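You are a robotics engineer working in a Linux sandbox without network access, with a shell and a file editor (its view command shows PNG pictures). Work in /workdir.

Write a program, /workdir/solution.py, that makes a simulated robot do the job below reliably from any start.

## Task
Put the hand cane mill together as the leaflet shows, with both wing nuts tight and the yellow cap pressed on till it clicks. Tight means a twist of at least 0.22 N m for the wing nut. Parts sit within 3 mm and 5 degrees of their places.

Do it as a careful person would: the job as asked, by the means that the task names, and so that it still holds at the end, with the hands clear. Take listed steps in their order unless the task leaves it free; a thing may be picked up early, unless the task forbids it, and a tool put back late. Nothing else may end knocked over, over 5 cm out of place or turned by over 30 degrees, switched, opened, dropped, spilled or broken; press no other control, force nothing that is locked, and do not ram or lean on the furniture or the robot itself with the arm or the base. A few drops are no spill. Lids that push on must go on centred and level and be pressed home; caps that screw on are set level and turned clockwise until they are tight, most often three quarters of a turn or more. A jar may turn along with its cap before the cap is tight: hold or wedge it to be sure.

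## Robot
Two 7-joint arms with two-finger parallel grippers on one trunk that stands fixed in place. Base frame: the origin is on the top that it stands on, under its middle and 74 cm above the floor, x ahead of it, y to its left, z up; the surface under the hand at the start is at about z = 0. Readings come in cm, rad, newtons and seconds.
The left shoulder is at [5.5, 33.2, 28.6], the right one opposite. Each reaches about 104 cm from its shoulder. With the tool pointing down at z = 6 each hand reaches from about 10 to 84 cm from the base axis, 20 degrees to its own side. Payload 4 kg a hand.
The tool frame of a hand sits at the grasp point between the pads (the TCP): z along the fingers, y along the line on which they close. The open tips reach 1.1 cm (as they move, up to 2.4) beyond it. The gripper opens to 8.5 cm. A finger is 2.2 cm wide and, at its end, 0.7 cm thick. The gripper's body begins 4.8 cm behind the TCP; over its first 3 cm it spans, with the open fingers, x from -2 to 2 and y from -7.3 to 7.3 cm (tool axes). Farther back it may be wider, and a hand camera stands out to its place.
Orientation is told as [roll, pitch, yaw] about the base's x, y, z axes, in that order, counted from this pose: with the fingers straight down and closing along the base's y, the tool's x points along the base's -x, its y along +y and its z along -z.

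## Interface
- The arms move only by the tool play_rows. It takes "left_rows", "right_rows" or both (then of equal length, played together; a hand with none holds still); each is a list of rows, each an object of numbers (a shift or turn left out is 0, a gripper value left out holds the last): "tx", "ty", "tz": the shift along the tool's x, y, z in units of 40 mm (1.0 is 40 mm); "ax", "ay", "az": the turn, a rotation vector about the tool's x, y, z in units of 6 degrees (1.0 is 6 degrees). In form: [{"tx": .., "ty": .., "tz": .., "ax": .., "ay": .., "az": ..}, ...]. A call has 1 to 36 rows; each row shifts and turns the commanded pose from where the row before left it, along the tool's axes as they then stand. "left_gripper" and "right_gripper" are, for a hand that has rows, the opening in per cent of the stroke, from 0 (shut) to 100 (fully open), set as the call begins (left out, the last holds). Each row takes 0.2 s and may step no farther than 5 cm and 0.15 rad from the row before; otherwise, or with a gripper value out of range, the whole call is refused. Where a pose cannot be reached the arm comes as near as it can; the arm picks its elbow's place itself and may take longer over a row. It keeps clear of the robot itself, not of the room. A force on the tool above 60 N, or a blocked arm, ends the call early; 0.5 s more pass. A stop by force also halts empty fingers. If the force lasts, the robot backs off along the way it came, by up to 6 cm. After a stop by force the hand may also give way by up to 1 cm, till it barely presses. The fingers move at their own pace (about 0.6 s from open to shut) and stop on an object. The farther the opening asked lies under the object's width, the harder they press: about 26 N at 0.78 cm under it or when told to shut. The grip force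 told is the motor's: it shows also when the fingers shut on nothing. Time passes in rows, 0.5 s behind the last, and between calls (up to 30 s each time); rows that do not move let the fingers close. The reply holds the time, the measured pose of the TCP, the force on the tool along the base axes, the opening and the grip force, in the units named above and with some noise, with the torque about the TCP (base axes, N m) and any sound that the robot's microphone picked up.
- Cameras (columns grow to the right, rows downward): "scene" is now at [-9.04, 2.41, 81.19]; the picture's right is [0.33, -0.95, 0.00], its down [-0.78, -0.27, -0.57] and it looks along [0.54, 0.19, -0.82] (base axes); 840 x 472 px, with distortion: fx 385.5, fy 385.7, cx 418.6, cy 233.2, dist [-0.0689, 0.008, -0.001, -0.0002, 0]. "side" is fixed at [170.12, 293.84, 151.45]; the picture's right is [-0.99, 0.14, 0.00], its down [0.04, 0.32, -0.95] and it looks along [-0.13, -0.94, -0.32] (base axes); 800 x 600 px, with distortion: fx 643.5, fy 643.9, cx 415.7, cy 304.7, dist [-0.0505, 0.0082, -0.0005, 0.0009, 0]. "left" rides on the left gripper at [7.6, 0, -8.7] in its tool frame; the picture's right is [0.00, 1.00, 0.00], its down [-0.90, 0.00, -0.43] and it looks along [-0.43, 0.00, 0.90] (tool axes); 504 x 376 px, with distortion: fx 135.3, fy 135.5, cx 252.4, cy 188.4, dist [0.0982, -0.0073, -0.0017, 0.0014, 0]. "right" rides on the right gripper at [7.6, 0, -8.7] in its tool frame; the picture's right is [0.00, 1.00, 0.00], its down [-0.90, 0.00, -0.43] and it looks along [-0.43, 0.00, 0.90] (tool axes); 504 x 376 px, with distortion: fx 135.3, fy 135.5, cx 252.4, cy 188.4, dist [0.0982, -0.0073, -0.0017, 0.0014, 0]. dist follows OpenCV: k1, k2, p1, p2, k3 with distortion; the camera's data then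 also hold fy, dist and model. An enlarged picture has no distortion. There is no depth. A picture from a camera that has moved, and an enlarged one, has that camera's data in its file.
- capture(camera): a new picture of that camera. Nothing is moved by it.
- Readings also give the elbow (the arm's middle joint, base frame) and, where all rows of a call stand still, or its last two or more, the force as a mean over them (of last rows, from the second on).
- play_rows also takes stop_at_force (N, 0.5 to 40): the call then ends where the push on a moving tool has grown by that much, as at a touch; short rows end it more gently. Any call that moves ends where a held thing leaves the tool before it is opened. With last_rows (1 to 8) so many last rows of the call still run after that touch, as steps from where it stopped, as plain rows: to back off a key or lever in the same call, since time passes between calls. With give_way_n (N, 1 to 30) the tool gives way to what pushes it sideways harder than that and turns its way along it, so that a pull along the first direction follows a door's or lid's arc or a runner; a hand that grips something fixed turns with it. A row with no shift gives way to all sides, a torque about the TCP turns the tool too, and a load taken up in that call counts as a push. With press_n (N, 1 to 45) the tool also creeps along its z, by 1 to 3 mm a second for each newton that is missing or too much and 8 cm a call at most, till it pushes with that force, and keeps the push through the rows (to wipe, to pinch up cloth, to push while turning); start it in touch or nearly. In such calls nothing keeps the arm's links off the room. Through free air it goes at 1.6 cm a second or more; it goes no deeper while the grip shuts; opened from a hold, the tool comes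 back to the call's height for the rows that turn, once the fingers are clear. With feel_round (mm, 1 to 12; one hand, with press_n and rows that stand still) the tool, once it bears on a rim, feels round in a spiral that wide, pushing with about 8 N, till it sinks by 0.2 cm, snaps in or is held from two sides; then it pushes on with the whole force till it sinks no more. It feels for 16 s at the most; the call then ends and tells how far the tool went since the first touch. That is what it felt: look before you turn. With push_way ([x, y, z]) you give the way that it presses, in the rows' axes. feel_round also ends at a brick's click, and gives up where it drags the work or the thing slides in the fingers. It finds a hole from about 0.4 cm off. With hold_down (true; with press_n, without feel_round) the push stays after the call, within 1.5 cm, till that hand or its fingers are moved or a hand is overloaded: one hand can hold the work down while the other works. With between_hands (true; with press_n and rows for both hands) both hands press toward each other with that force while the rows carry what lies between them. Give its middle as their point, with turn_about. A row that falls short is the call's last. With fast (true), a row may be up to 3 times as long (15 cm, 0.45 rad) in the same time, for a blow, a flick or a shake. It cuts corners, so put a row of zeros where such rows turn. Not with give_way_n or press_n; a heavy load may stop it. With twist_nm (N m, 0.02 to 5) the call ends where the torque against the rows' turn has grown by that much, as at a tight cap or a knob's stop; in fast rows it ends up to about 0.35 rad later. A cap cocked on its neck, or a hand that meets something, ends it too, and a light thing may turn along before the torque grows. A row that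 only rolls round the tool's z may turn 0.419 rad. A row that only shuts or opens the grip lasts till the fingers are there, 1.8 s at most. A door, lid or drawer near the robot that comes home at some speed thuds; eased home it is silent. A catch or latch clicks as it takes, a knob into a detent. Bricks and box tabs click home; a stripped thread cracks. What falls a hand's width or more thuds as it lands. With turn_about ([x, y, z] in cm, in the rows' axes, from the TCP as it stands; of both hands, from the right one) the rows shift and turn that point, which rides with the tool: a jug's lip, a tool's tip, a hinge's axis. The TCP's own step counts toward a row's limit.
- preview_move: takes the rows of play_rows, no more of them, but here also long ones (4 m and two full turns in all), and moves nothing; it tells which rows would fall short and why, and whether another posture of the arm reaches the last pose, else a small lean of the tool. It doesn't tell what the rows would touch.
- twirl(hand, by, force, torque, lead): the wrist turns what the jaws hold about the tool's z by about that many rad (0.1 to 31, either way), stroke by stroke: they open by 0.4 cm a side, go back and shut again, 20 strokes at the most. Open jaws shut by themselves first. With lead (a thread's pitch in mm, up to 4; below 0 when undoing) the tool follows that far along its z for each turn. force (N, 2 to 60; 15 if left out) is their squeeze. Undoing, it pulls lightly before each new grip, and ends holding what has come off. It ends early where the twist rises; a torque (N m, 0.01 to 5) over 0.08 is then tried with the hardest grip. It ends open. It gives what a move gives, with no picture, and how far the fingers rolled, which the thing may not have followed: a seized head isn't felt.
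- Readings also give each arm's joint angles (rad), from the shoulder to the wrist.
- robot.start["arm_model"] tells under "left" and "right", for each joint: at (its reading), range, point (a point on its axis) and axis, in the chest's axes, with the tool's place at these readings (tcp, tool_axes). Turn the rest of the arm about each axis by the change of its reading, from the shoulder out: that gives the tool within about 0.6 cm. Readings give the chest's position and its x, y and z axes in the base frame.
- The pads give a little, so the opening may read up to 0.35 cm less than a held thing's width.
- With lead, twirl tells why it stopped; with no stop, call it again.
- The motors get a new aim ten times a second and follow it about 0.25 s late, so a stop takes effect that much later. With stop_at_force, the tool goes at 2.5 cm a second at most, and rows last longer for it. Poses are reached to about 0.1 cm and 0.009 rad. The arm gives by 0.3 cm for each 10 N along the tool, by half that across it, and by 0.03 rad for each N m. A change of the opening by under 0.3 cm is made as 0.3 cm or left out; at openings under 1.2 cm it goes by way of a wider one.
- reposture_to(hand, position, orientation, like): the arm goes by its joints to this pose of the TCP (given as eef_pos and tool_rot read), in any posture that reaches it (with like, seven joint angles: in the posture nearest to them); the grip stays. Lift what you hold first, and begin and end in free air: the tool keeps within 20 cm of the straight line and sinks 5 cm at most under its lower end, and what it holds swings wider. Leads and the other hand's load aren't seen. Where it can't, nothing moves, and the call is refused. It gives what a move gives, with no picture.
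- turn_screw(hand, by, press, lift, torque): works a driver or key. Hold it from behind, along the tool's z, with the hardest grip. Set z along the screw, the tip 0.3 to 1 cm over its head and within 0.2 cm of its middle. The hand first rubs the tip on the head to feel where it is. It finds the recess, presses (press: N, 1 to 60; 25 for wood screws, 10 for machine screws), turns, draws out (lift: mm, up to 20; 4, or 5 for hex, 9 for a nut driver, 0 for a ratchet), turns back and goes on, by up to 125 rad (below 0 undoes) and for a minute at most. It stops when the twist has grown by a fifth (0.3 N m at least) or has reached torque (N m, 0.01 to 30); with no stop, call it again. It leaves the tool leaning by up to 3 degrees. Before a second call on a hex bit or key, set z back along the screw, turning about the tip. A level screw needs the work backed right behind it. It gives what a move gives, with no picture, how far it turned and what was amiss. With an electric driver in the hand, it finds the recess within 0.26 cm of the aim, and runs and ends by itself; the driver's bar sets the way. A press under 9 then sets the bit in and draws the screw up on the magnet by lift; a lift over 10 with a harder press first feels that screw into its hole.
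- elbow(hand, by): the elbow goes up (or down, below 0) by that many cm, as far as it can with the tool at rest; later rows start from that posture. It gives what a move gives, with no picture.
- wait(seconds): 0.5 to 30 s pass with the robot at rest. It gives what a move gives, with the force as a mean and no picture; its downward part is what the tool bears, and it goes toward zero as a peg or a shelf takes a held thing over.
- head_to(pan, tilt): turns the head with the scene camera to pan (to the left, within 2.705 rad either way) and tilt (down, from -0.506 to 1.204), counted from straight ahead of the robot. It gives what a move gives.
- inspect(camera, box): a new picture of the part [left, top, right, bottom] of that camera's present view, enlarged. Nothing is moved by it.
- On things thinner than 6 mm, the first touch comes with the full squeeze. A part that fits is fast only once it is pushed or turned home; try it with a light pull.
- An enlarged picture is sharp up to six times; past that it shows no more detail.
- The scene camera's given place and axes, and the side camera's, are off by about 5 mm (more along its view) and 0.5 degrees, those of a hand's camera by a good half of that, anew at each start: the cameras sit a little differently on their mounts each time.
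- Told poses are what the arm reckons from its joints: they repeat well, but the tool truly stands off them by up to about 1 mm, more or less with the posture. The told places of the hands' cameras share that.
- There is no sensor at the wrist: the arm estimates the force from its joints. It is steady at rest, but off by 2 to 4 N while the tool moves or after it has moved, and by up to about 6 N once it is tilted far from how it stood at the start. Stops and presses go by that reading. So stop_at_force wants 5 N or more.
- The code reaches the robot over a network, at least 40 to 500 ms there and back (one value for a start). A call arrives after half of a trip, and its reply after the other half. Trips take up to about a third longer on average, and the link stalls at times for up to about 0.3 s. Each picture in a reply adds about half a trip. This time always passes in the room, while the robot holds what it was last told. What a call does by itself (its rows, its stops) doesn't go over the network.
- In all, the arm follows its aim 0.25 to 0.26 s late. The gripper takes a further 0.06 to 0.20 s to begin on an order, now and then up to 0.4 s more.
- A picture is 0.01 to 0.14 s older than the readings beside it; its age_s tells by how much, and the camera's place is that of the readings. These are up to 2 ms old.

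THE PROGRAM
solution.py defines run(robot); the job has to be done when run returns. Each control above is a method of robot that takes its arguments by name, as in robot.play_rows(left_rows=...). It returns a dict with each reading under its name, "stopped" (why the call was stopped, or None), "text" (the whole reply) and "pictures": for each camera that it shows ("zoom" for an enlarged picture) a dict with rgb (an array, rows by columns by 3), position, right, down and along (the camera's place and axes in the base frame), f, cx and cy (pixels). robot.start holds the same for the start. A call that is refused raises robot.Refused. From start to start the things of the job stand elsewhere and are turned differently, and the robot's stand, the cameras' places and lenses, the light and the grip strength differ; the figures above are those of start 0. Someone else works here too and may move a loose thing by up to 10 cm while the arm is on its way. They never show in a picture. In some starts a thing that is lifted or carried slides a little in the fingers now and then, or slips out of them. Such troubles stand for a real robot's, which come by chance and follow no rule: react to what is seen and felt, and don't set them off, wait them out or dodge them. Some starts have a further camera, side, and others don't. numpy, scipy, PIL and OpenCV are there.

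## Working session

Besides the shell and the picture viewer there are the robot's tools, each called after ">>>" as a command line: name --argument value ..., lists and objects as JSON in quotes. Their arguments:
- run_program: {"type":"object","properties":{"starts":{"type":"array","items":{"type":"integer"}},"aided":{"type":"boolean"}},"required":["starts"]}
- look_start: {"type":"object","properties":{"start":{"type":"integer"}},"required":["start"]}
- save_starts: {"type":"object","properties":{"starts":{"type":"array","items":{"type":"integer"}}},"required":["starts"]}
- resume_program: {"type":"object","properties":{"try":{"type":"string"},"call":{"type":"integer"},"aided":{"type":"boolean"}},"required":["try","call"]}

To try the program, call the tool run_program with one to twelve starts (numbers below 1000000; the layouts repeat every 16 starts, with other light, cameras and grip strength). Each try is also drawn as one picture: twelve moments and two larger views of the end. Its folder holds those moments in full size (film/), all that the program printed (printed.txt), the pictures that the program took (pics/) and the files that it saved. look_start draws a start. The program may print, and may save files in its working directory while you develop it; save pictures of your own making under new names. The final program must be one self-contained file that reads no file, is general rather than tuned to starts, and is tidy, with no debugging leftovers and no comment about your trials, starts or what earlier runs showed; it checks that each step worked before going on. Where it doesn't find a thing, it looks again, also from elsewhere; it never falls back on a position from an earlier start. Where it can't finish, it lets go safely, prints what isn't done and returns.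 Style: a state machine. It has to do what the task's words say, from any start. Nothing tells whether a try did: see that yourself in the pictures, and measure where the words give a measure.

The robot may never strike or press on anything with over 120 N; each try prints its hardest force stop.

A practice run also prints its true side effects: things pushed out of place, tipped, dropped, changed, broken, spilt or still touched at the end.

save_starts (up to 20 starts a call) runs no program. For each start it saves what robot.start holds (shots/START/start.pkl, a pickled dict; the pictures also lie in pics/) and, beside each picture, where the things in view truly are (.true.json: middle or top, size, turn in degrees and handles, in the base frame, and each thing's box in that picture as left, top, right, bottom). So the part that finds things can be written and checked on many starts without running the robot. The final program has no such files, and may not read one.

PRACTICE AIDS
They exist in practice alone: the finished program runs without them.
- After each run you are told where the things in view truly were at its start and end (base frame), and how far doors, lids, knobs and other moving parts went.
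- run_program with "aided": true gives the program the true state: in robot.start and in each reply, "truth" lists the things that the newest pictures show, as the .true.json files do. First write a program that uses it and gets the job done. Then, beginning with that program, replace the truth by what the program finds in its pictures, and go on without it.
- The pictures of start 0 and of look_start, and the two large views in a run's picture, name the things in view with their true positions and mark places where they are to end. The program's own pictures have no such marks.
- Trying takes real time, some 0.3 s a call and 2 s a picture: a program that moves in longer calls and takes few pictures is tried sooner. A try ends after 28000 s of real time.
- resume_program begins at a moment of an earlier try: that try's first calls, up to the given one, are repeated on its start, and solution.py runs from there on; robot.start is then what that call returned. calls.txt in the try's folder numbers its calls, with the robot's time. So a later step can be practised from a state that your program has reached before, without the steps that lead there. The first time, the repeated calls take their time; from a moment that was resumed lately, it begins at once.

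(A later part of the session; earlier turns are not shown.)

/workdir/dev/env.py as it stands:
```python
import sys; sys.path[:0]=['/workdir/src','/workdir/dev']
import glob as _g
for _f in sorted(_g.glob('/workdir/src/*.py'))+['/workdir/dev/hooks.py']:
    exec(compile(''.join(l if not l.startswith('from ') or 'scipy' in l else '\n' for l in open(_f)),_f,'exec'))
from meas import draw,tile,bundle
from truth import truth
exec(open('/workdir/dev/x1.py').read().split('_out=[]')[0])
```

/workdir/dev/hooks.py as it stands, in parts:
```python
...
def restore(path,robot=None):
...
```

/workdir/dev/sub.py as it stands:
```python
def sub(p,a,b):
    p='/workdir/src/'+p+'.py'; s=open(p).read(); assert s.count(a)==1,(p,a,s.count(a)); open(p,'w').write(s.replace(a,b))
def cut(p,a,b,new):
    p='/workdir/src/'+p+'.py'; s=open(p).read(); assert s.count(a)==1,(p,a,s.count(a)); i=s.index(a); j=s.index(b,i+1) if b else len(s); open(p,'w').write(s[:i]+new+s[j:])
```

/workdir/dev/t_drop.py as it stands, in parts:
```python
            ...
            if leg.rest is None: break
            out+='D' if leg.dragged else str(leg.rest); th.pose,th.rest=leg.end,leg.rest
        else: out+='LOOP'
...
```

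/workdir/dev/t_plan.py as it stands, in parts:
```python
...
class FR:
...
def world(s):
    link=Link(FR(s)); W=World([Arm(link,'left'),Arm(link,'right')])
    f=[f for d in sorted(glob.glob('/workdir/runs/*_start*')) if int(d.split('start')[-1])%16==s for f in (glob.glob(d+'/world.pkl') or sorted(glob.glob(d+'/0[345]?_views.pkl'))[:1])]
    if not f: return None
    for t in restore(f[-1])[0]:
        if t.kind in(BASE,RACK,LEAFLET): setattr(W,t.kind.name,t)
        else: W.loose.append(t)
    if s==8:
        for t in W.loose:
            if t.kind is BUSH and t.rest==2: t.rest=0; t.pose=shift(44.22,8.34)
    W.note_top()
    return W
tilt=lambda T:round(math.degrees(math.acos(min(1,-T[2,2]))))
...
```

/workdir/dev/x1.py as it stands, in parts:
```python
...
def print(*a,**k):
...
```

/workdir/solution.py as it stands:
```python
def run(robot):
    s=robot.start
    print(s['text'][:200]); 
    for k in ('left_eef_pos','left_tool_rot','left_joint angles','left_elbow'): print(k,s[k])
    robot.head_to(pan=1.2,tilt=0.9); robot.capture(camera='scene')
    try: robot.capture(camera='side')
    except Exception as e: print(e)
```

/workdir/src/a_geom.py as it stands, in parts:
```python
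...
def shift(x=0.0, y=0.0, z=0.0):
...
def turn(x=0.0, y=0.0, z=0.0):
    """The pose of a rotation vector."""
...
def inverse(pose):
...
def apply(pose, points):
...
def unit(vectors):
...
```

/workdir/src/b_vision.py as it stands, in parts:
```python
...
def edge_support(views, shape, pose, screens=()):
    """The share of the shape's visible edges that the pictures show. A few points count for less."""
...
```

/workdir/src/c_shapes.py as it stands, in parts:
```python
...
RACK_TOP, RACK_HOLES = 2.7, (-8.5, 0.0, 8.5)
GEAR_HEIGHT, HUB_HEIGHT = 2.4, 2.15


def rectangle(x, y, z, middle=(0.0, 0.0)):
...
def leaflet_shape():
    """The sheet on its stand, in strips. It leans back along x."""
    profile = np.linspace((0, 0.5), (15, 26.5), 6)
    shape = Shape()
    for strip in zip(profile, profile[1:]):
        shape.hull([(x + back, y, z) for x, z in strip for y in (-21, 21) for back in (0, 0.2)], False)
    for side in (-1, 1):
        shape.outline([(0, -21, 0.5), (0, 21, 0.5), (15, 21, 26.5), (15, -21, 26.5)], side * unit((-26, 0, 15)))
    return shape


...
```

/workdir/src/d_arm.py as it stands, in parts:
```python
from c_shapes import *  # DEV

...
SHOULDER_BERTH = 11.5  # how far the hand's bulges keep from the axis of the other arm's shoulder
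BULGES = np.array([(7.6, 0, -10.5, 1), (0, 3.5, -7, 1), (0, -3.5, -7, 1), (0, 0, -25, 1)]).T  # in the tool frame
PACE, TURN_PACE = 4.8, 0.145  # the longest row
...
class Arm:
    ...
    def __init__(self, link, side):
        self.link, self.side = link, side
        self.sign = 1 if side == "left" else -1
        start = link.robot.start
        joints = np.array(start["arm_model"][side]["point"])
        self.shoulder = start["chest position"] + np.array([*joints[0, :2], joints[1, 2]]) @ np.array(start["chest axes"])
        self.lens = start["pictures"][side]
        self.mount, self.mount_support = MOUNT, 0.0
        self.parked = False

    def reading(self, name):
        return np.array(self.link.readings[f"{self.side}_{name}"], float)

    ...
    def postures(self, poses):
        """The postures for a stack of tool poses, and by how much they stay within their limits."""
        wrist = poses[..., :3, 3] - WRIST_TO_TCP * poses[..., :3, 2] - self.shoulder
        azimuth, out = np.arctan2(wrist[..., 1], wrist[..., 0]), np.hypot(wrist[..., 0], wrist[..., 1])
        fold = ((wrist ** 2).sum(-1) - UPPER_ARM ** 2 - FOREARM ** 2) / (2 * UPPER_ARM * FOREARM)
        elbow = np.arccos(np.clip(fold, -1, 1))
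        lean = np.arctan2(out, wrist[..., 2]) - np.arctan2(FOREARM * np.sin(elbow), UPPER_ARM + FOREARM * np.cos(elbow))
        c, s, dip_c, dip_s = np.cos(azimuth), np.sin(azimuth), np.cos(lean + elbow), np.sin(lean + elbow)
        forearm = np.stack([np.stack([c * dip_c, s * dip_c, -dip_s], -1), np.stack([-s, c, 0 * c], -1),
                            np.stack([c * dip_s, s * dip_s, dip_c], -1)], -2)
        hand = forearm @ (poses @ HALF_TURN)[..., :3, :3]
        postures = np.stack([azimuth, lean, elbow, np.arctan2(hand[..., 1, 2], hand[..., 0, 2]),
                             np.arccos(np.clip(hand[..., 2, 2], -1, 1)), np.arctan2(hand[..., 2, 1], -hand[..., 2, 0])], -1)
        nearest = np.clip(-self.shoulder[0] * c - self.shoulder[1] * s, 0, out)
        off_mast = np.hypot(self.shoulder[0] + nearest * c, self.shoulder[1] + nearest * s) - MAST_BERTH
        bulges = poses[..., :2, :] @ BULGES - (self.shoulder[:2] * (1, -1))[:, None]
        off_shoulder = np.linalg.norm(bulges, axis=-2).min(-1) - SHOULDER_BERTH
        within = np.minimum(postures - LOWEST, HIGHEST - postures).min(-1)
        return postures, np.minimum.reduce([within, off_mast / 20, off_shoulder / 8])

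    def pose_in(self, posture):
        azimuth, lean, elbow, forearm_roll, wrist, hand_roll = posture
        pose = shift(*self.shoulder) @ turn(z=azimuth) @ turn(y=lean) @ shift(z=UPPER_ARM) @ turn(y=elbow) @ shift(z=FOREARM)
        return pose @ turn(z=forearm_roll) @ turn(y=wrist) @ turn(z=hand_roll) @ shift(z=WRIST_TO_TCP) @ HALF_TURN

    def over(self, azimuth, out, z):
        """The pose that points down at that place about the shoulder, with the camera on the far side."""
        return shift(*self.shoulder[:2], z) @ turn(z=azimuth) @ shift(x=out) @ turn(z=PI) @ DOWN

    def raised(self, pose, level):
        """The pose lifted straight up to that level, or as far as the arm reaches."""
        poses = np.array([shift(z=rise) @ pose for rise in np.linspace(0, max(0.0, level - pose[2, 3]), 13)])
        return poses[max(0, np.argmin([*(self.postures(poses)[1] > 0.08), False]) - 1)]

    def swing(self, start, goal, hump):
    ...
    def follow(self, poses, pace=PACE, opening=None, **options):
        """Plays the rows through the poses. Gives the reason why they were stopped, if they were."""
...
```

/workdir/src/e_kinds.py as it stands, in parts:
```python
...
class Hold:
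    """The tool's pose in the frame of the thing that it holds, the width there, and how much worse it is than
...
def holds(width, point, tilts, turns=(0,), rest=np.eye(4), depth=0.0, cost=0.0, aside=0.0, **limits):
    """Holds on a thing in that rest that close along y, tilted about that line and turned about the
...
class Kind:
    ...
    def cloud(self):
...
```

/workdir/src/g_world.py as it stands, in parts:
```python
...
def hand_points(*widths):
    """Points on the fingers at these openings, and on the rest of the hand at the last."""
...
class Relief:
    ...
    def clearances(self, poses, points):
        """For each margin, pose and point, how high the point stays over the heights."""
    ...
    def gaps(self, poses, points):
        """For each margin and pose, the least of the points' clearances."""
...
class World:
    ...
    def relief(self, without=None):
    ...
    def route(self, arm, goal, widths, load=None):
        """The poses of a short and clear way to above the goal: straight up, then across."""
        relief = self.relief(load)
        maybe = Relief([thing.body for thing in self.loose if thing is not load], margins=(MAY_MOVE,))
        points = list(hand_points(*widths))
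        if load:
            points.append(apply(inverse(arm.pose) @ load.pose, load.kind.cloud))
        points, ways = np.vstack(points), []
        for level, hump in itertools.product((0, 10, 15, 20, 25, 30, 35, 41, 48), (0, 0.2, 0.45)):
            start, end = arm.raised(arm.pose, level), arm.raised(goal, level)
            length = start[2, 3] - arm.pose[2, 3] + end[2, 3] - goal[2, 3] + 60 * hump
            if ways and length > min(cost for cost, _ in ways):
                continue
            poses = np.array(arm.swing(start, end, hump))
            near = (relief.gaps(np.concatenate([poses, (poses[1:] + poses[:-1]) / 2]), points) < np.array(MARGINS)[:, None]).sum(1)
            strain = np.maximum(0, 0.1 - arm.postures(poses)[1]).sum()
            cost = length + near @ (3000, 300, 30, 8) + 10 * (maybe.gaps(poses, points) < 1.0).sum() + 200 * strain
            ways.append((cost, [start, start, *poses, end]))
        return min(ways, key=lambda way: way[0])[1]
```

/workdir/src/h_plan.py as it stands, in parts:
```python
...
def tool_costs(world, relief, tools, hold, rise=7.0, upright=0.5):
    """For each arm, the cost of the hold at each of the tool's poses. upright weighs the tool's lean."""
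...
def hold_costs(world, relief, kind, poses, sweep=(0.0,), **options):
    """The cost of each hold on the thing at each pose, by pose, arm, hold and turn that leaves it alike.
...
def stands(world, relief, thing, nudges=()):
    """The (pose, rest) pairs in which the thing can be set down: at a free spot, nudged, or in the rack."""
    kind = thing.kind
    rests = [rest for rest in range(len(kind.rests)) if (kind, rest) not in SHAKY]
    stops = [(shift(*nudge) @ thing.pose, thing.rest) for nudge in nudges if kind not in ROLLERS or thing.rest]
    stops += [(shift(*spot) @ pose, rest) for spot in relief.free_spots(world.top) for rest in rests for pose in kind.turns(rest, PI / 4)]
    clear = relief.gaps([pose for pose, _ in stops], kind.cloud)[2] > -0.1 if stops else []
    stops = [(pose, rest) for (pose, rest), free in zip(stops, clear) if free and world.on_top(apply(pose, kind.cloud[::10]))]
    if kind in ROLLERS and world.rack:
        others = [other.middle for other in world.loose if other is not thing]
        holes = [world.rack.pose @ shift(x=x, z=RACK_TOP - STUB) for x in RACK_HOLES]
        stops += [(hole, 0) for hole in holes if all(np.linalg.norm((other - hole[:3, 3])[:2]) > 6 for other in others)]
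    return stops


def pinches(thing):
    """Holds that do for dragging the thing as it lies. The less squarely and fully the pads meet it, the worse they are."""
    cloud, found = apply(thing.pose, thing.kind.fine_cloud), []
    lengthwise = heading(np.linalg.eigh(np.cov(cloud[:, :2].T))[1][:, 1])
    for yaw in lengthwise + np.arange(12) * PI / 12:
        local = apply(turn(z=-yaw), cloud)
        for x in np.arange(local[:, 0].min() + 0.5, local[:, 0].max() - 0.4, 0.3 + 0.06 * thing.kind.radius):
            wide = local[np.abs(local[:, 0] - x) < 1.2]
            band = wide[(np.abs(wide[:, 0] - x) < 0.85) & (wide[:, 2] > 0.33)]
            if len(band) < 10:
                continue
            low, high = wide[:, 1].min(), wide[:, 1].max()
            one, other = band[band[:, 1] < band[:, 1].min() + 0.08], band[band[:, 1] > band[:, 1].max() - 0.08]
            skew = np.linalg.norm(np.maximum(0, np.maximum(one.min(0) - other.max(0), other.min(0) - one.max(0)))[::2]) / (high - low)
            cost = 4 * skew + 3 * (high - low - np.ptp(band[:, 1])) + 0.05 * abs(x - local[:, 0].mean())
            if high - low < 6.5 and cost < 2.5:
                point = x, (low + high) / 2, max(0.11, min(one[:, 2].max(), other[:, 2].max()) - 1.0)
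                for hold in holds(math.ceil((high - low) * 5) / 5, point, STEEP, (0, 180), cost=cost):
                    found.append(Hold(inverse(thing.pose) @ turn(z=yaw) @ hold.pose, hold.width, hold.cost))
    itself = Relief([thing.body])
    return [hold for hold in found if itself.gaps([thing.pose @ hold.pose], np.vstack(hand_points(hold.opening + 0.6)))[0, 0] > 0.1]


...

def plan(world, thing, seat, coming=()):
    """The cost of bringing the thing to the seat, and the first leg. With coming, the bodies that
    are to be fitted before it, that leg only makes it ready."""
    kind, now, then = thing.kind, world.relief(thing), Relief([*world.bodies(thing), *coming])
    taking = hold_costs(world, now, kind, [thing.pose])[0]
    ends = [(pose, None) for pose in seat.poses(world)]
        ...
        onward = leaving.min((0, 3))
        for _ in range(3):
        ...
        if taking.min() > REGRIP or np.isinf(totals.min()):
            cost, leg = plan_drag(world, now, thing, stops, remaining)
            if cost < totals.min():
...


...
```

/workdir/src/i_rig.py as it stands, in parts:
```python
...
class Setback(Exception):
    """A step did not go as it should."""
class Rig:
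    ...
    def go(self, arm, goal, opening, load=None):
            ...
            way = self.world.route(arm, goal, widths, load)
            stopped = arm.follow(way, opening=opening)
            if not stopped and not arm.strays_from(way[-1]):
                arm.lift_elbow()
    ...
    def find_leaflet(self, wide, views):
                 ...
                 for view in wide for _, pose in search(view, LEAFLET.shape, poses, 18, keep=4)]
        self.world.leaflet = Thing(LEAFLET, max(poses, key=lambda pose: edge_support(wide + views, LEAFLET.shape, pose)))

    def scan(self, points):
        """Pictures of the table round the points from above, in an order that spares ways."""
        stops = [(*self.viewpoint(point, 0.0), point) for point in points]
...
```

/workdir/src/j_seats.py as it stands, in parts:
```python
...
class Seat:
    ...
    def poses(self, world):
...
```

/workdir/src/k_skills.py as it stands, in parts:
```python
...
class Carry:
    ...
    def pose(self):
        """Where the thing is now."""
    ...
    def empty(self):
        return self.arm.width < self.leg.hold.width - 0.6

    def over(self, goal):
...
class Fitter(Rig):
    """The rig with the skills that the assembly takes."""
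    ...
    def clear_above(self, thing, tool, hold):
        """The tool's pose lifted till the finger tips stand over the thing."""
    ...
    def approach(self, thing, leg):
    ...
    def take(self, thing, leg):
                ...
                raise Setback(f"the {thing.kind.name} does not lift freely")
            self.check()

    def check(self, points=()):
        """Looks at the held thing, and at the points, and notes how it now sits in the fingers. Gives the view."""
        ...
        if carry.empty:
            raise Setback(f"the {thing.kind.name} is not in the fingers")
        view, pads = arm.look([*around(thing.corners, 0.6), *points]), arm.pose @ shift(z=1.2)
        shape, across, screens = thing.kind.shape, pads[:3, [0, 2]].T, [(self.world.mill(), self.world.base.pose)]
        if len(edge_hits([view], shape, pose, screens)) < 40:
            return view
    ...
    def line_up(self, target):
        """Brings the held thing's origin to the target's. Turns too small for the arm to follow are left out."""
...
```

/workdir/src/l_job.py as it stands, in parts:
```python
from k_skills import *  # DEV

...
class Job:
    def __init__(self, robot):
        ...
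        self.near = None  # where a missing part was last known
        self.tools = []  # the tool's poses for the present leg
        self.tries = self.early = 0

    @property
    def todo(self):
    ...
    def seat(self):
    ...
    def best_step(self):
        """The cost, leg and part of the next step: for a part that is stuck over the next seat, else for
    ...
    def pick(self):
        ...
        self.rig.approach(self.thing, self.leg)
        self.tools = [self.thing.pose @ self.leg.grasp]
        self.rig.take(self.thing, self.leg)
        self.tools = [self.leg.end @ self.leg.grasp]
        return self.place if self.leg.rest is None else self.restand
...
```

>>> resume_program --try "043_start24" --call 355

```text
start 24: the program ran to its end; ended at 833 s after 3 calls; force stops 0; side effects: trapiche nut2 is still touched; trapiche leaflet is still touched; picture: runs/044_start24/film.png
truly, at the start (base frame, cm): flanged bush middle [44.2, 8.4, 1.3], turned 131.0 degrees; flanged bush middle [57.0, 6.7, 1.3], turned -16.0 degrees; flanged bush middle [44.0, -18.4, 1.3], turned -79.0 degrees; flanged bush middle [19.7, 21.2, 1.3], turned -118.0 degrees; flanged bush middle [57.4, -26.0, 1.3], turned -153.0 degrees; flanged bush middle [34.1, -30.0, 1.3], turned 95.0 degrees; short-shaft roller middle [30.5, 13.1, 2.6], turned 6.0 degrees; gear middle [45.9, 59.8, 1.2], turned 82.0 degrees; long-shaft roller middle [28.1, 26.0, 9.4], turned -109.0 degrees; gear middle [15.6, 34.4, 1.2], turned -93.0 degrees; short-shaft roller middle [50.7, -7.9, 7.7], turned 138.0 degrees; gear middle [37.0, 62.0, 1.2], turned 42.0 degrees; bearing plate middle [54.4, 25.0, 0.7], turned 92.0 degrees; crank middle [60.7, 70.3, 3.9], turned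 -104.0 degrees; cane guide middle [34.9, 53.9, 4.5], turned 98.0 degrees; wing nut middle [57.1, 43.3, 0.7], turned -28.0 degrees
truly, at the end (base frame, cm): flanged bush middle [40.0, 30.5, 15.6], turned -34.0 degrees; flanged bush middle [40.0, 25.0, 4.6], turned 5.0 degrees; flanged bush middle [40.0, 19.5, 4.6], turned 118.0 degrees; flanged bush middle [40.0, 19.5, 15.6], turned 122.0 degrees; flanged bush middle [40.0, 25.0, 15.6], turned -156.0 degrees; short-shaft roller middle [40.0, 30.5, 11.5], turned -60.0 degrees; gear middle [45.9, 59.8, 1.2], turned 82.0 degrees; long-shaft roller middle [40.0, 25.0, 13.2], turned 14.0 degrees; gear middle [15.6, 34.4, 1.2], turned -93.0 degrees; short-shaft roller middle [40.0, 19.5, 11.5], turned 45.0 degrees; gear middle [37.0, 62.0, 1.2], turned 42.0 degrees; bearing plate middle [39.9, 24.9, 14.9], turned 90.0 degrees; crank middle [60.7, 70.3, 3.9], turned -104.0 degrees; cane guide middle [44.5, 22.2, 7.7], turned 91.0 degrees; wing nut middle [57.1, 43.3, 0.7], turned -28.0 degrees; wing nut middle [44.6, 73.4, 10.0], turned 46.0 degrees
clock: 830.8
left_eef_pos: [43.17, 74.82, 10.59]
left_tool_rot: [0.087, 1.136, 2.453]
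left_contact_force: [0.1, -4.7, 3.0]
left_torque: [0.4, 0.4, 0.36]
left_grip_width: 4.21
left_finger_force: 26.6
l
left_eef_pos [43.17, 74.82, 10.59]
left_tool_rot [0.087, 1.136, 2.453]
left_joint angles [-1.607, 1.381, -0.848, 1.004, -0.197, 1.415, 1.969]
left_elbow [3.69, 74.2, 37.01]
no such camera
```

```bash
cd /workdir && cat > /tmp/ed.py <<'E'
exec(open('/workdir/dev/sub.py').read())
sub('d_arm','''        return poses[max(0, np.argmin([*(self.postures(poses)[1] > 0.08), False]) - 1)]
''','''        margins = self.postures(poses)[1]
        return poses[max(0, np.argmin([*(margins > min(0.08, margins[0] - 0.03)), False]) - 1)]
''')
sub('d_arm','''        within = np.minimum(postures - LOWEST, HIGHEST - postures).min(-1)
        return postures, np.minimum.reduce([within, off_mast / 20, off_shoulder / 8])
''','''        within = np.minimum(postures - LOWEST, HIGHEST - postures).min(-1)
        return postures, np.minimum.reduce([within, off_mast / 20, off_shoulder / 8, self.off_fence(azimuth, lean) / 8])

    def off_fence(self, azimuth, lean):
        """The room between the upper arm and the fence, if the elbow swings out as far as it may."""
        if self.fence is None:
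            return np.full_like(lean, np.inf)
        start, along = self.fence[0] - self.shoulder, self.fence[1] - self.fence[0]
        shares = np.array([0.25, 0.5, 0.8])
        elbow = UPPER_ARM * np.stack([np.sin(lean) * np.cos(azimuth), np.sin(lean) * np.sin(azimuth), np.cos(lean)], -1)
        points = elbow[..., None, :] * shares[:, None] - start
        apart = points - np.clip(points @ along / (along @ along), 0, 1)[..., None] * along
        return (np.linalg.norm(apart, axis=-1) - ELBOW_SWING * shares).min(-1) - LINK_BERTH
''')
sub('d_arm','BULGES = ','LINK_BERTH, ELBOW_SWING = 6.5, 12.0  # the upper arm\'s girth, and how far the arm may put its elbow aside\nBULGES = ')
sub('d_arm','''        self.parked = False

    def reading''','''        self.parked = False
        self.fence = None  # the ends of a high edge that the upper arm has to keep off

    def reading''')
sub('i_rig','''edge_support(wide + views, LEAFLET.shape, pose)))
''','''edge_support(wide + views, LEAFLET.shape, pose)))
        for arm in self.arms:
            arm.fence = apply(self.world.leaflet.pose, LEAFLET_TOP)
''')
sub('c_shapes','GEAR_HEIGHT, HUB_HEIGHT = 2.4, 2.15\n','GEAR_HEIGHT, HUB_HEIGHT = 2.4, 2.15\nLEAFLET_TOP = ((15, 21, 26.5), (15, -21, 26.5))\n')
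sub('c_shapes','(0, 21, 0.5), (15, 21, 26.5), (15, -21, 26.5)]','(0, 21, 0.5), *LEAFLET_TOP]')
sub('g_world','''        """The poses of a short and clear way to above the goal: straight up, then across."""''','''        """The poses of a short and clear way to above the goal (straight up, then across), or None."""''')
cut('g_world','            near = (relief.gaps(np.concatenate',None,'''            gaps = relief.gaps(np.linspace(poses[:-1], poses[1:], 2, False, axis=1).reshape(-1, 4, 4), points)
            if gaps[0].min() > min(0.0, gaps[0, 0] - 0.3):
                near, strain = (gaps < np.array(MARGINS)[:, None]).sum(1), np.maximum(0, 0.1 - arm.postures(poses)[1]).sum()
                cost = length + near @ (3000, 300, 30, 8) + 10 * (maybe.gaps(poses, points) < 1.0).sum() + 200 * strain
                ways.append((cost, [start, start, *poses, end]))
        return min(ways, key=lambda way: way[0], default=(0, None))[1]
''')
sub('i_rig','''            stopped = arm.follow(way, opening=opening)
''','''            if way is None:
                raise Setback(f"the {arm.side} arm has no clear way")
            stopped = arm.follow(way, opening=opening)
''')
sub('l_job','''        self.tools = []
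        self.rig.approach(self.thing, self.leg)
        self.tools = [self.thing.pose @ self.leg.grasp]
''','''        self.tools = [self.thing.pose @ self.leg.grasp]
        self.rig.approach(self.thing, self.leg)
''')
E
python3 /tmp/ed.py
sed -i 's/^    W.note_top()/    W.note_top()\n    for a in W.arms: a.fence=apply(W.leaflet.pose,LEAFLET_TOP)/' dev/t_plan.py
cat >> dev/hooks.py <<'E'
Arm.fence=None
E
cat > /tmp/t.py <<'E'
exec(open('/workdir/dev/t_plan.py').read().split("if __name__")[0])
job=restore('/workdir/runs/043_start29/job310.pkl',FR(13)); W=job.world; rig=job.rig
cost,leg,th=job.best_step(); arm=leg.arm
goal=rig.clear_above(th,th.pose@leg.grasp,leg.hold)
way=W.route(arm,goal,[4.0,4.0]); R=W.relief(); pts=np.vstack(hand_points(4.0))
print(fmt(way[-1][:3,3]),R.gaps(way,pts).min(1))
job=restore('/workdir/runs/043_start30/job187.pkl',FR(14)); W=job.world
th=[t for t in W.loose if t.kind is GUIDE][0]; R=W.relief(th)
print(fmt(th.middle),fmt(th.pose[:3,2]),[(t.kind.name,fmt(t.middle)) for t in W.things if np.linalg.norm((t.middle-th.middle)[:2])<16])
print(hold_costs(W,R,GUIDE,[th.pose])[0].min((0,2)))
P=pinches(th); print(len(P),[fmt(tool_costs(W,R,th.pose[None]@h.pose,h).min()) for h in P][:30])
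E
python3 /tmp/t.py; ls runs/043_start30/pics | tail -4
```

```text
[26.5 13.6 30.0] [8.686 8.654 8.626 5.842]
[32.7 58.9 1.1] [-.17 .99 .00] [('cap', '[45.8 62.8 1.1]'), ('wing nut', '[35.8 60.1 .73]'), ('gear', '[25.7 58.9 1.2]'), ('gear', '[39.3 53.0 1.2]'), ('wing nut', '[44.7 53.9 .80]'), ('cane guide', '[32.7 58.9 1.1]')]
[inf inf inf inf inf inf inf inf inf inf inf inf inf inf inf inf inf inf inf inf inf inf inf inf inf inf inf inf inf inf inf inf inf inf inf]
590 ['2.16', '2.16', '0.76', '1.90', '1.90', '0.27', '2.60', 'inf', '2.66', '0.75', '2.12', '2.12', '0.76', '2.23', '2.23', '0.24', '2.57', 'inf', '2.65', '0.73', '3.02', '3.02', '1.04', '2.22', '2.22', '0.51', '2.81', 'inf', '2.33', '0.99']
227_zoom.json
227_zoom.png
230_zoom.json
230_zoom.png
```

```bash
cd /workdir && cat > /tmp/t.py <<'E'
exec(open('/workdir/dev/t_plan.py').read().split("if __name__")[0])
job=restore('/workdir/runs/043_start30/job187.pkl',FR(14)); W=job.world
th=[t for t in W.loose if t.kind is GUIDE][0]; R=W.relief(th); seat=job.seat
_pd=plan_drag
def plan_drag(world,relief,thing,stops,remaining):
    near=[k for k,(pose,_) in enumerate(stops) if np.allclose(pose[:3,:3],thing.pose[:3,:3]) and np.linalg.norm(pose-thing.pose)<10]
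    ways=np.array([np.linspace(thing.pose,stops[k][0],7) for k in near])
    b=(relief.clearances(ways.reshape(-1,4,4),thing.kind.cloud)[0]<-0.1).sum(1).reshape(len(near),-1)
    for k,bb in zip(near,b): print(fmt((stops[k][0]-thing.pose)[:2,3]),remaining[k],bb)
    return _pd(world,relief,thing,stops,remaining)
print(plan(W,th,seat)[0]); print(W.top.round(0).tolist())
E
python3 /tmp/t.py; python3 dev/mont.py /tmp/m.jpg 1 1.0 runs/043_start30/pics/230_zoom.png
```

```text
[.00 -9.0] inf [4 3 0 2 0 0 0]
inf
[[53.0, 38.0], [49.0, 73.0], [49.0, 74.0], [49.0, 74.0], [49.0, 74.0], [49.0, 74.0], [48.0, 75.0], [7.0, 84.0], [7.0, 84.0], [7.0, 17.0], [7.0, 17.0], [10.0, 0.0], [20.0, -24.0], [20.0, -24.0], [20.0, -24.0], [20.0, -24.0], [21.0, -24.0], [36.0, -26.0], [36.0, -26.0], [37.0, -26.0], [37.0, -26.0], [37.0, -26.0], [45.0, -11.0], [50.0, -0.0], [52.0, 9.0]]
```

View /tmp/m.jpg

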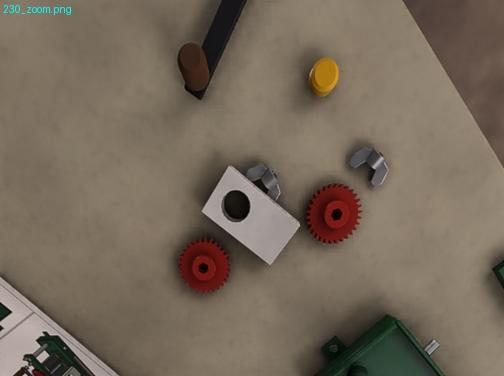

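```bash
cd /workdir && cat > /tmp/ed.py <<'E'
exec(open('/workdir/dev/sub.py').read())
sub('h_plan','for nudge in nudges if kind not in ROLLERS or thing.rest]','for nudge in nudges if thing.rest or thing.rest == 0 and kind not in ROLLERS]')
sub('h_plan','"""Holds that do for dragging the thing as it lies.','"""Holds that do for moving the thing as it lies.')
sub('h_plan','''                for hold in holds(math.ceil((high - low) * 5) / 5, point, STEEP, (0, 180), cost=cost):
                    found.append(Hold(inverse(thing.pose) @ turn(z=yaw) @ hold.pose, hold.width, hold.cost))''','''                for hold in holds(math.ceil((high - low) * 5) / 5, point, ANY_TILT[:6], (0, 180), cost=cost):
                    found.append(Hold(inverse(thing.pose) @ turn(z=yaw) @ hold.pose, hold.width, hold.cost, roll=0.35, fits=False))''')
cut('h_plan','def plan_drag(','def plan(','''def plan_pinch(world, now, then, thing, stops, remaining):
    """The cost and leg of the best way to one of the stops with a pinch: a drag, or a carry if the thing hangs
    in balance. From each stop the rest of the way costs remaining. now, then: the reliefs at both ends."""
    ends = np.array([pose for pose, _ in stops])
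    ways = np.linspace(thing.pose, ends, 7, axis=1)
    drags = np.flatnonzero((np.abs(ends - thing.pose)[:, :3, :3].max((1, 2)) < 1e-6) & (np.linalg.norm(ends - thing.pose, axis=(1, 2)) < 10))
    buried = [(now.clearances(ways[end], thing.kind.cloud)[0] < -0.1).sum(1) for end in drags]
    drags = [end for end, counts in zip(drags, buried) if counts.max() <= counts[0]]
    found = sorted(((tool_costs(world, now, thing.pose[None] @ hold.pose, hold), hold) for hold in pinches(thing)), key=lambda pinch: pinch[0].min())
    weight, best = apply(thing.pose, thing.kind.cloud.mean(0)), (np.inf, None)
    for taking, hold in found[:150]:
        tool, costs = thing.pose @ hold.pose, np.full((2, len(world.arms), len(stops)), np.inf)
        if taking.min() + remaining.min() >= best[0]:
            break
        if np.linalg.norm((apply(tool, (0, 0, 1.2)) - weight)[:2]) < 2.2:
            costs[0] = 1.0 + 2 * hold.cost + taking + tool_costs(world, then, ends @ hold.pose, hold)
        if drags:
            across = np.abs(unit((ends[drags] - thing.pose)[:, :3, 3]) @ np.cross(UP, tool[:3, 1]))
            costs[1][:, drags] = tool_costs(world, now, ways[drags] @ hold.pose, hold).max(2) + across
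        costs += remaining
        dragged, arm, end = np.unravel_index(costs.argmin(), costs.shape)
        if costs.min() < best[0]:
            best = costs.min(), Leg(world.arms[arm], hold, hold.pose, *stops[end], bool(dragged))
    return best


''')
sub('h_plan','plan_drag(world, now, thing, stops, remaining)','plan_pinch(world, now, then, thing, stops, remaining)')
sub('k_skills','        return self.arm.width < self.leg.hold.width - 0.6\n','        return self.arm.width < 0.3\n')
sub('k_skills','''            raise Setback(f"the {thing.kind.name} is not in the fingers")
        view, pads''','''            raise Setback(f"the {thing.kind.name} is not in the fingers")
        if arm.width < carry.leg.hold.width - 0.6:
            raise Setback(f"the {thing.kind.name} has turned in the fingers")
        view, pads''')
sub('k_skills','''            self.check()
            self.line_up(shift(z=0.5) @ leg.end)
''','''            with contextlib.suppress(Setback):
                self.check()
                self.line_up(shift(z=0.5) @ leg.end)
''')
E
python3 /tmp/ed.py
cat > /tmp/t.py <<'E'
exec(open('/workdir/dev/t_plan.py').read().split("if __name__")[0])
job=restore('/workdir/runs/043_start30/job187.pkl',FR(14)); W=job.world
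th=[t for t in W.loose if t.kind is GUIDE][0]; t0=time.time()
c,leg=plan(W,th,job.seat); print(c,leg.dragged,leg.rest,leg.hold.width,fmt(leg.hold.pose[:3,3]),tilt(th.pose@leg.grasp),tilt(leg.end@leg.grasp),time.time()-t0)
E
python3 /tmp/t.py; sed -i "s/out+='D' if leg.dragged else str(leg.rest)/out+='D' if leg.dragged else ('' if leg.hold in kind.holds else 'p')+str(leg.rest)/" dev/t_drop.py
(timeout 550 python3 dev/t_drop.py 1 6 cap cran wing > /tmp/a.txt 2>&1 & timeout 550 python3 dev/t_drop.py 2 6 plat gear bush shor long cane > /tmp/b.txt 2>&1; wait; cat /tmp/a.txt /tmp/b.txt | grep "FAIL\|LOOP\|p\|D\|Err")
```

```text
11.264138891893419 False 2 5.2 [-.00 2.0 1.7] 40 40 3.3028483390808105
cap 0 0 0 0 0 0 -
cap 1 20 20 20 20 20 20
cap 2 20 0 20 20 20 20
crank 1 10 0 0 p10 10 D0
crank 2 0 p20 0 20 0 p20
wing  0 0 0 - D - 0
wing  1 0 D0 p10 0 10 0
wing  3 30 30 30 30 30 p30
wing  4 40 p0 40 0 40 40
plate 0 - - - - - -
gear 0 - p0 - - - -
gear 1 2 2 2 p12 2 D2
gear 2 p2 p2 2 2 p2 D
bush 0 FAIL(L6 s10 [-15.6 8.6]) - - - - -
bush 2 - - - p2 p2 -
bush 3 p3 - 2 2 D 2
short 1 p10 0 10 0 0 0
long  1 p1 - - 1 - p1
```

```bash
cd /workdir && cat > dev/t_route.py <<'E'
# every planned leg of the layouts, with its routes: prints FAILs, missing ways and close ways
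exec(open('/workdir/dev/t_plan.py').read().split("if __name__")[0])
def put(arm,pose):
    R=arm.link.readings; s=arm.side
    R[s+'_eef_pos']=pose[:3,3]; R[s+'_tool_rot']=Rotation.from_matrix((pose@DOWN)[:3,:3]).as_euler('xyz'); R[s+'_joint angles']=[0]*6+[arm.sign*arm.postures(pose)[0][5]]
def way(W,arm,goal,w,load,out,what):
    r=W.route(arm,goal,[w,w],load)
    if r is None: out.append('NOWAY '+what)
    else:
        g=W.relief(load).gaps(r[1:-1],np.vstack(hand_points(w))).min(1); m=arm.postures(np.array(r))[1].min()
        if g[1]<0.3 or m<-0.02: out.append(f'close {what} {fmt(g)} m{m:.2f}')
    put(arm,goal)
for s in map(int,sys.argv[1:]):
    W=world(s); job=Job.__new__(Job); job.world=W; job.early=0; out=[]; n=0; legs=0; last=None
    park=lambda a:a.over(1.0 if a.sign>0 else -0.8,30,46)
    for a in W.arms: put(a,park(a))
    while len(W.seated)<len(SEATS):
        cost,leg,th=job.best_step(); seat=job.seat; legs+=1
        if not np.isfinite(cost) or legs>45: out.append(seat.kind.name+' FAIL'); break
        if last and last is not leg.arm: way(W,last,park(last),4.0,None,out,'park')
        last=arm=leg.arm; tag=f'{th.kind.name[:4]}{len(W.seated)}'
        way(W,arm,Fitter.clear_above(None,th,th.pose@leg.grasp,leg.hold),leg.hold.opening,None,out,'to '+tag)
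        if not leg.dragged:
            th.pose=shift(z=3)@th.pose; put(arm,th.pose@leg.grasp)
            way(W,arm,shift(z=(seat.gates[0]+2 if leg.rest is None else 3))@leg.end@leg.grasp,leg.hold.width,th,out,'with '+tag)
        th.pose=leg.end; put(arm,Fitter.clear_above(None,th,th.pose@leg.grasp,leg.hold))
        if leg.rest is not None: th.rest=leg.rest; continue
        W.loose.remove(th); W.seated[seat]=th
    print(s,legs,'; '.join(out),flush=True)
E
(timeout 570 python3 dev/t_route.py 0 1 2 3 4 5 6 7 > /tmp/a.txt 2>&1 & timeout 570 python3 dev/t_route.py 8 9 10 11 12 13 14 15 > /tmp/b.txt 2>&1; wait; cat /tmp/a.txt /tmp/b.txt | cut -c1-300)
```

```text
0 25 
1 25 
2 21 
3 24 
4 23 
5 25 
6 20 
7 23 
8 24 
9 22 
10 22 
11 24 
12 25 
13 23 
14 21 
15 23 
```

```bash
cd /workdir && for x in "27 459" "28 326" "32 441" "31 324" "24 379" "35 561"; do set -- $x; echo "== $1"; grep -B5 -A6 -m1 "^$2 \* .*stopped" runs/043_start$1/log.txt | grep -v "^!\|heard\|review" | cut -c1-125; done
```

```text
== 27
453 other 0.80 None [.22 -.05 .17 .41 .50 -3.1]
453 CHOOSE 12 wing nut 14.51 ('wing nut', '[28.6 46.0 .91]', 'left', False, 33, None, 1) 1046.00
456 sight 0.81 [-.00 -.03 -.01 .19 .04 -.17]
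457 down [-.00 .03 .03 -.24 -.27 .10]
459 * 1063.2 stopped in row 2 (left hand): the held thing left the tool; the commanded pose is now the measured one
467 seek 0.00 [29.6 46.2 .00] []
467 CHOOSE 12 wing nut 16.33 ('wing nut', '[26.2 45.4 .80]', 'left', True, 20, 3, 3) 1079.20
472 sight 0.75 [-.07 .01 .00 -.00 -.00 .31]
473 down [-.01 .07 -.04 .15 .41 -.32]
475 pinch 4.03 4.00 0.23
== 28
317 lower True -0.10
320 sits 0.93 [.03 .00 -.06 .05 -.16 -1.6]
320 CHOOSE 11 wing nut 11.23 ('wing nut', '[41.9 79.2 .73]', 'left', False, 0, 1, 1) 825.50
323 sight 0.77 [.02 -.13 .00 -.00 -.00 .47]
324 down [-.05 -.04 -.04 .22 .90 .02]
326 * 850.5 stopped in row 2 (left hand): the held thing left the tool; the commanded pose is now the measured one
332 seek 0.00 [41.9 78.0 .00] []
332 CHOOSE 11 wing nut 11.21 ('wing nut', '[41.7 79.5 .80]', 'left', False, 0, 3, 3) 860.60
335 sight 0.78 [.06 .06 .00 -.00 -.00 .24]
336 down [.02 -.01 -.06 .16 .51 .20]
339 check 0.79 [-.00 .01 .01 .27 1.7 -.22] 4.17 -2.40
== 32
432 stroke stopped in row 2 (left hand): the torque grew by the amount  0.05 6.12 1.58 [-.01 -.00 .02] [1.0 2.6 1.5]
435 sits 0.85 [-.04 -.04 .07 -.66 .59 36.5]
435 CHOOSE 12 wing nut 11.84 ('wing nut', '[26.3 52.2 1.3]', 'left', False, 34, 2, 1) 1061.70
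438 sight 0.75 [-.10 .09 .00 .00 .00 .19]
439 down [-.01 .06 -.00 -.67 .48 .56]
441 * 1085.0 stopped in row 1 (left hand): the held thing left the tool; the commanded pose is now the measured one
447 seek 0.00 [25.9 52.3 .00] []
447 CHOOSE 12 wing nut 7.20 ('wing nut', '[24.7 52.6 .73]', 'left', False, 47, 1, 0) 1095.70
450 sight 0.80 [-.13 .07 -.00 -.00 -.00 -1.3]
451 down [-.03 -.01 -.05 .20 .34 -.00]
454 check 0.80 [-.01 .02 -.04 -.20 -.50 -.06] 4.21 -0.30
== 31
316 sight 0.82 [.04 -.04 -.00 .00 -.00 .35]
316 CHOOSE 11 wing nut 7.20 ('wing nut', '[44.4 -3.1 .73]', 'left', False, 47, 1, 0) 812.90
319 sight 0.81 [.00 .06 .00 -.00 .00 -.01]
320 down [.05 -.02 -.04 -.24 .43 -.67]
323 check 0.81 [.04 .05 -.08 .14 -1.1 .26] 4.20 -2.30
324 * 836.5 stopped in row 6 (left hand): the held thing left the tool; the commanded pose is now the measured one
330 seek 0.00 [43.2 -4.9 .00] []
330 CHOOSE 11 wing nut 0.60 ('wing nut', '[42.8 -5.3 1.2]', 'left', False, 0, 0, None) 848.80
333 sight 0.87 [-.08 .06 .00 .00 -.00 .48]
334 down [-.06 -.00 .00 .35 .41 -.18]
337 check 0.78 [.01 .03 -.01 -.13 1.3 -.42] 1.67 -2.40
== 24
369 CHOOSE 11 wing nut 7.27 ('wing nut', '[50.5 -7.1 .73]', 'left', False, 47, 1, 0) 856.00
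372 sight 0.74 [-.04 -.04 .00 -.00 .00 -.55]
373 down [-.01 .03 .01 -.08 -.12 .11]
376 check 0.81 [.15 -.00 -.26 -.96 -.57 -.61] 4.21 -2.20
378 elbow 9.3 [41.69 14.29 40.7 ] [ 0.5   1.28 -0.21  0.93 -0.94  1.4   2.18]
379 * 884.0 stopped in row 4 (left hand): the held thing left the tool; the commanded pose is now the measured one
387 seek 0.00 [39.6 -24.3 .00] []
387 CHOOSE 11 wing nut 11.20 ('wing nut', '[37.0 -25.7 .73]', 'left', False, 0, 1, 1) 903.10
392 sight 0.78 [.13 .00 .00 -.00 -.00 -.62]
393 down [.03 -.02 -.07 .08 .27 -.20]
396 check 0.84 [.06 -.03 -.10 .94 -.01 -.60] 4.21 -0.20
== 35
553 CHOOSE 12 wing nut 2.02 ('wing nut', '[35.8 -21.4 1.3]', 'left', False, 0, 0, None) 1295.50
556 sight 0.79 [-.06 -.04 .00 .00 .00 3.0]
557 down [-.01 .02 -.06 -.34 -.37 .63]
560 check 0.79 [.03 .04 .00 -.61 -.72 1.3] 1.68 0.20
561 * 1315.4 stopped in row 12 (left hand): the held thing left the tool; the commanded pose is now the measured one
567 seek 0.00 [46.7 -.52 .00] []
567 CHOOSE 12 wing nut 3.72 ('wing nut', '[46.0 -5.2 1.3]', 'left', False, 0, 0, None) 1324.20
570 sight 0.82 [.03 .03 .00 .00 .00 -.18]
571 down [.01 -.04 -.07 -.42 .34 -.96]
574 check 0.75 [.03 .04 -.00 -.14 -.46 -.71] 1.68 0.40
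```

```bash
cd /workdir && python3 dev/build.py dev/hooks.py dev/x1.py && python3 -c "import ast;ast.parse(open('solution.py').read())" && du -sh runs && df -h . | tail -1
```

```text
2149 lines
4.5G	runs
/dev/vda        252G  6.0G   76G   8% /
```

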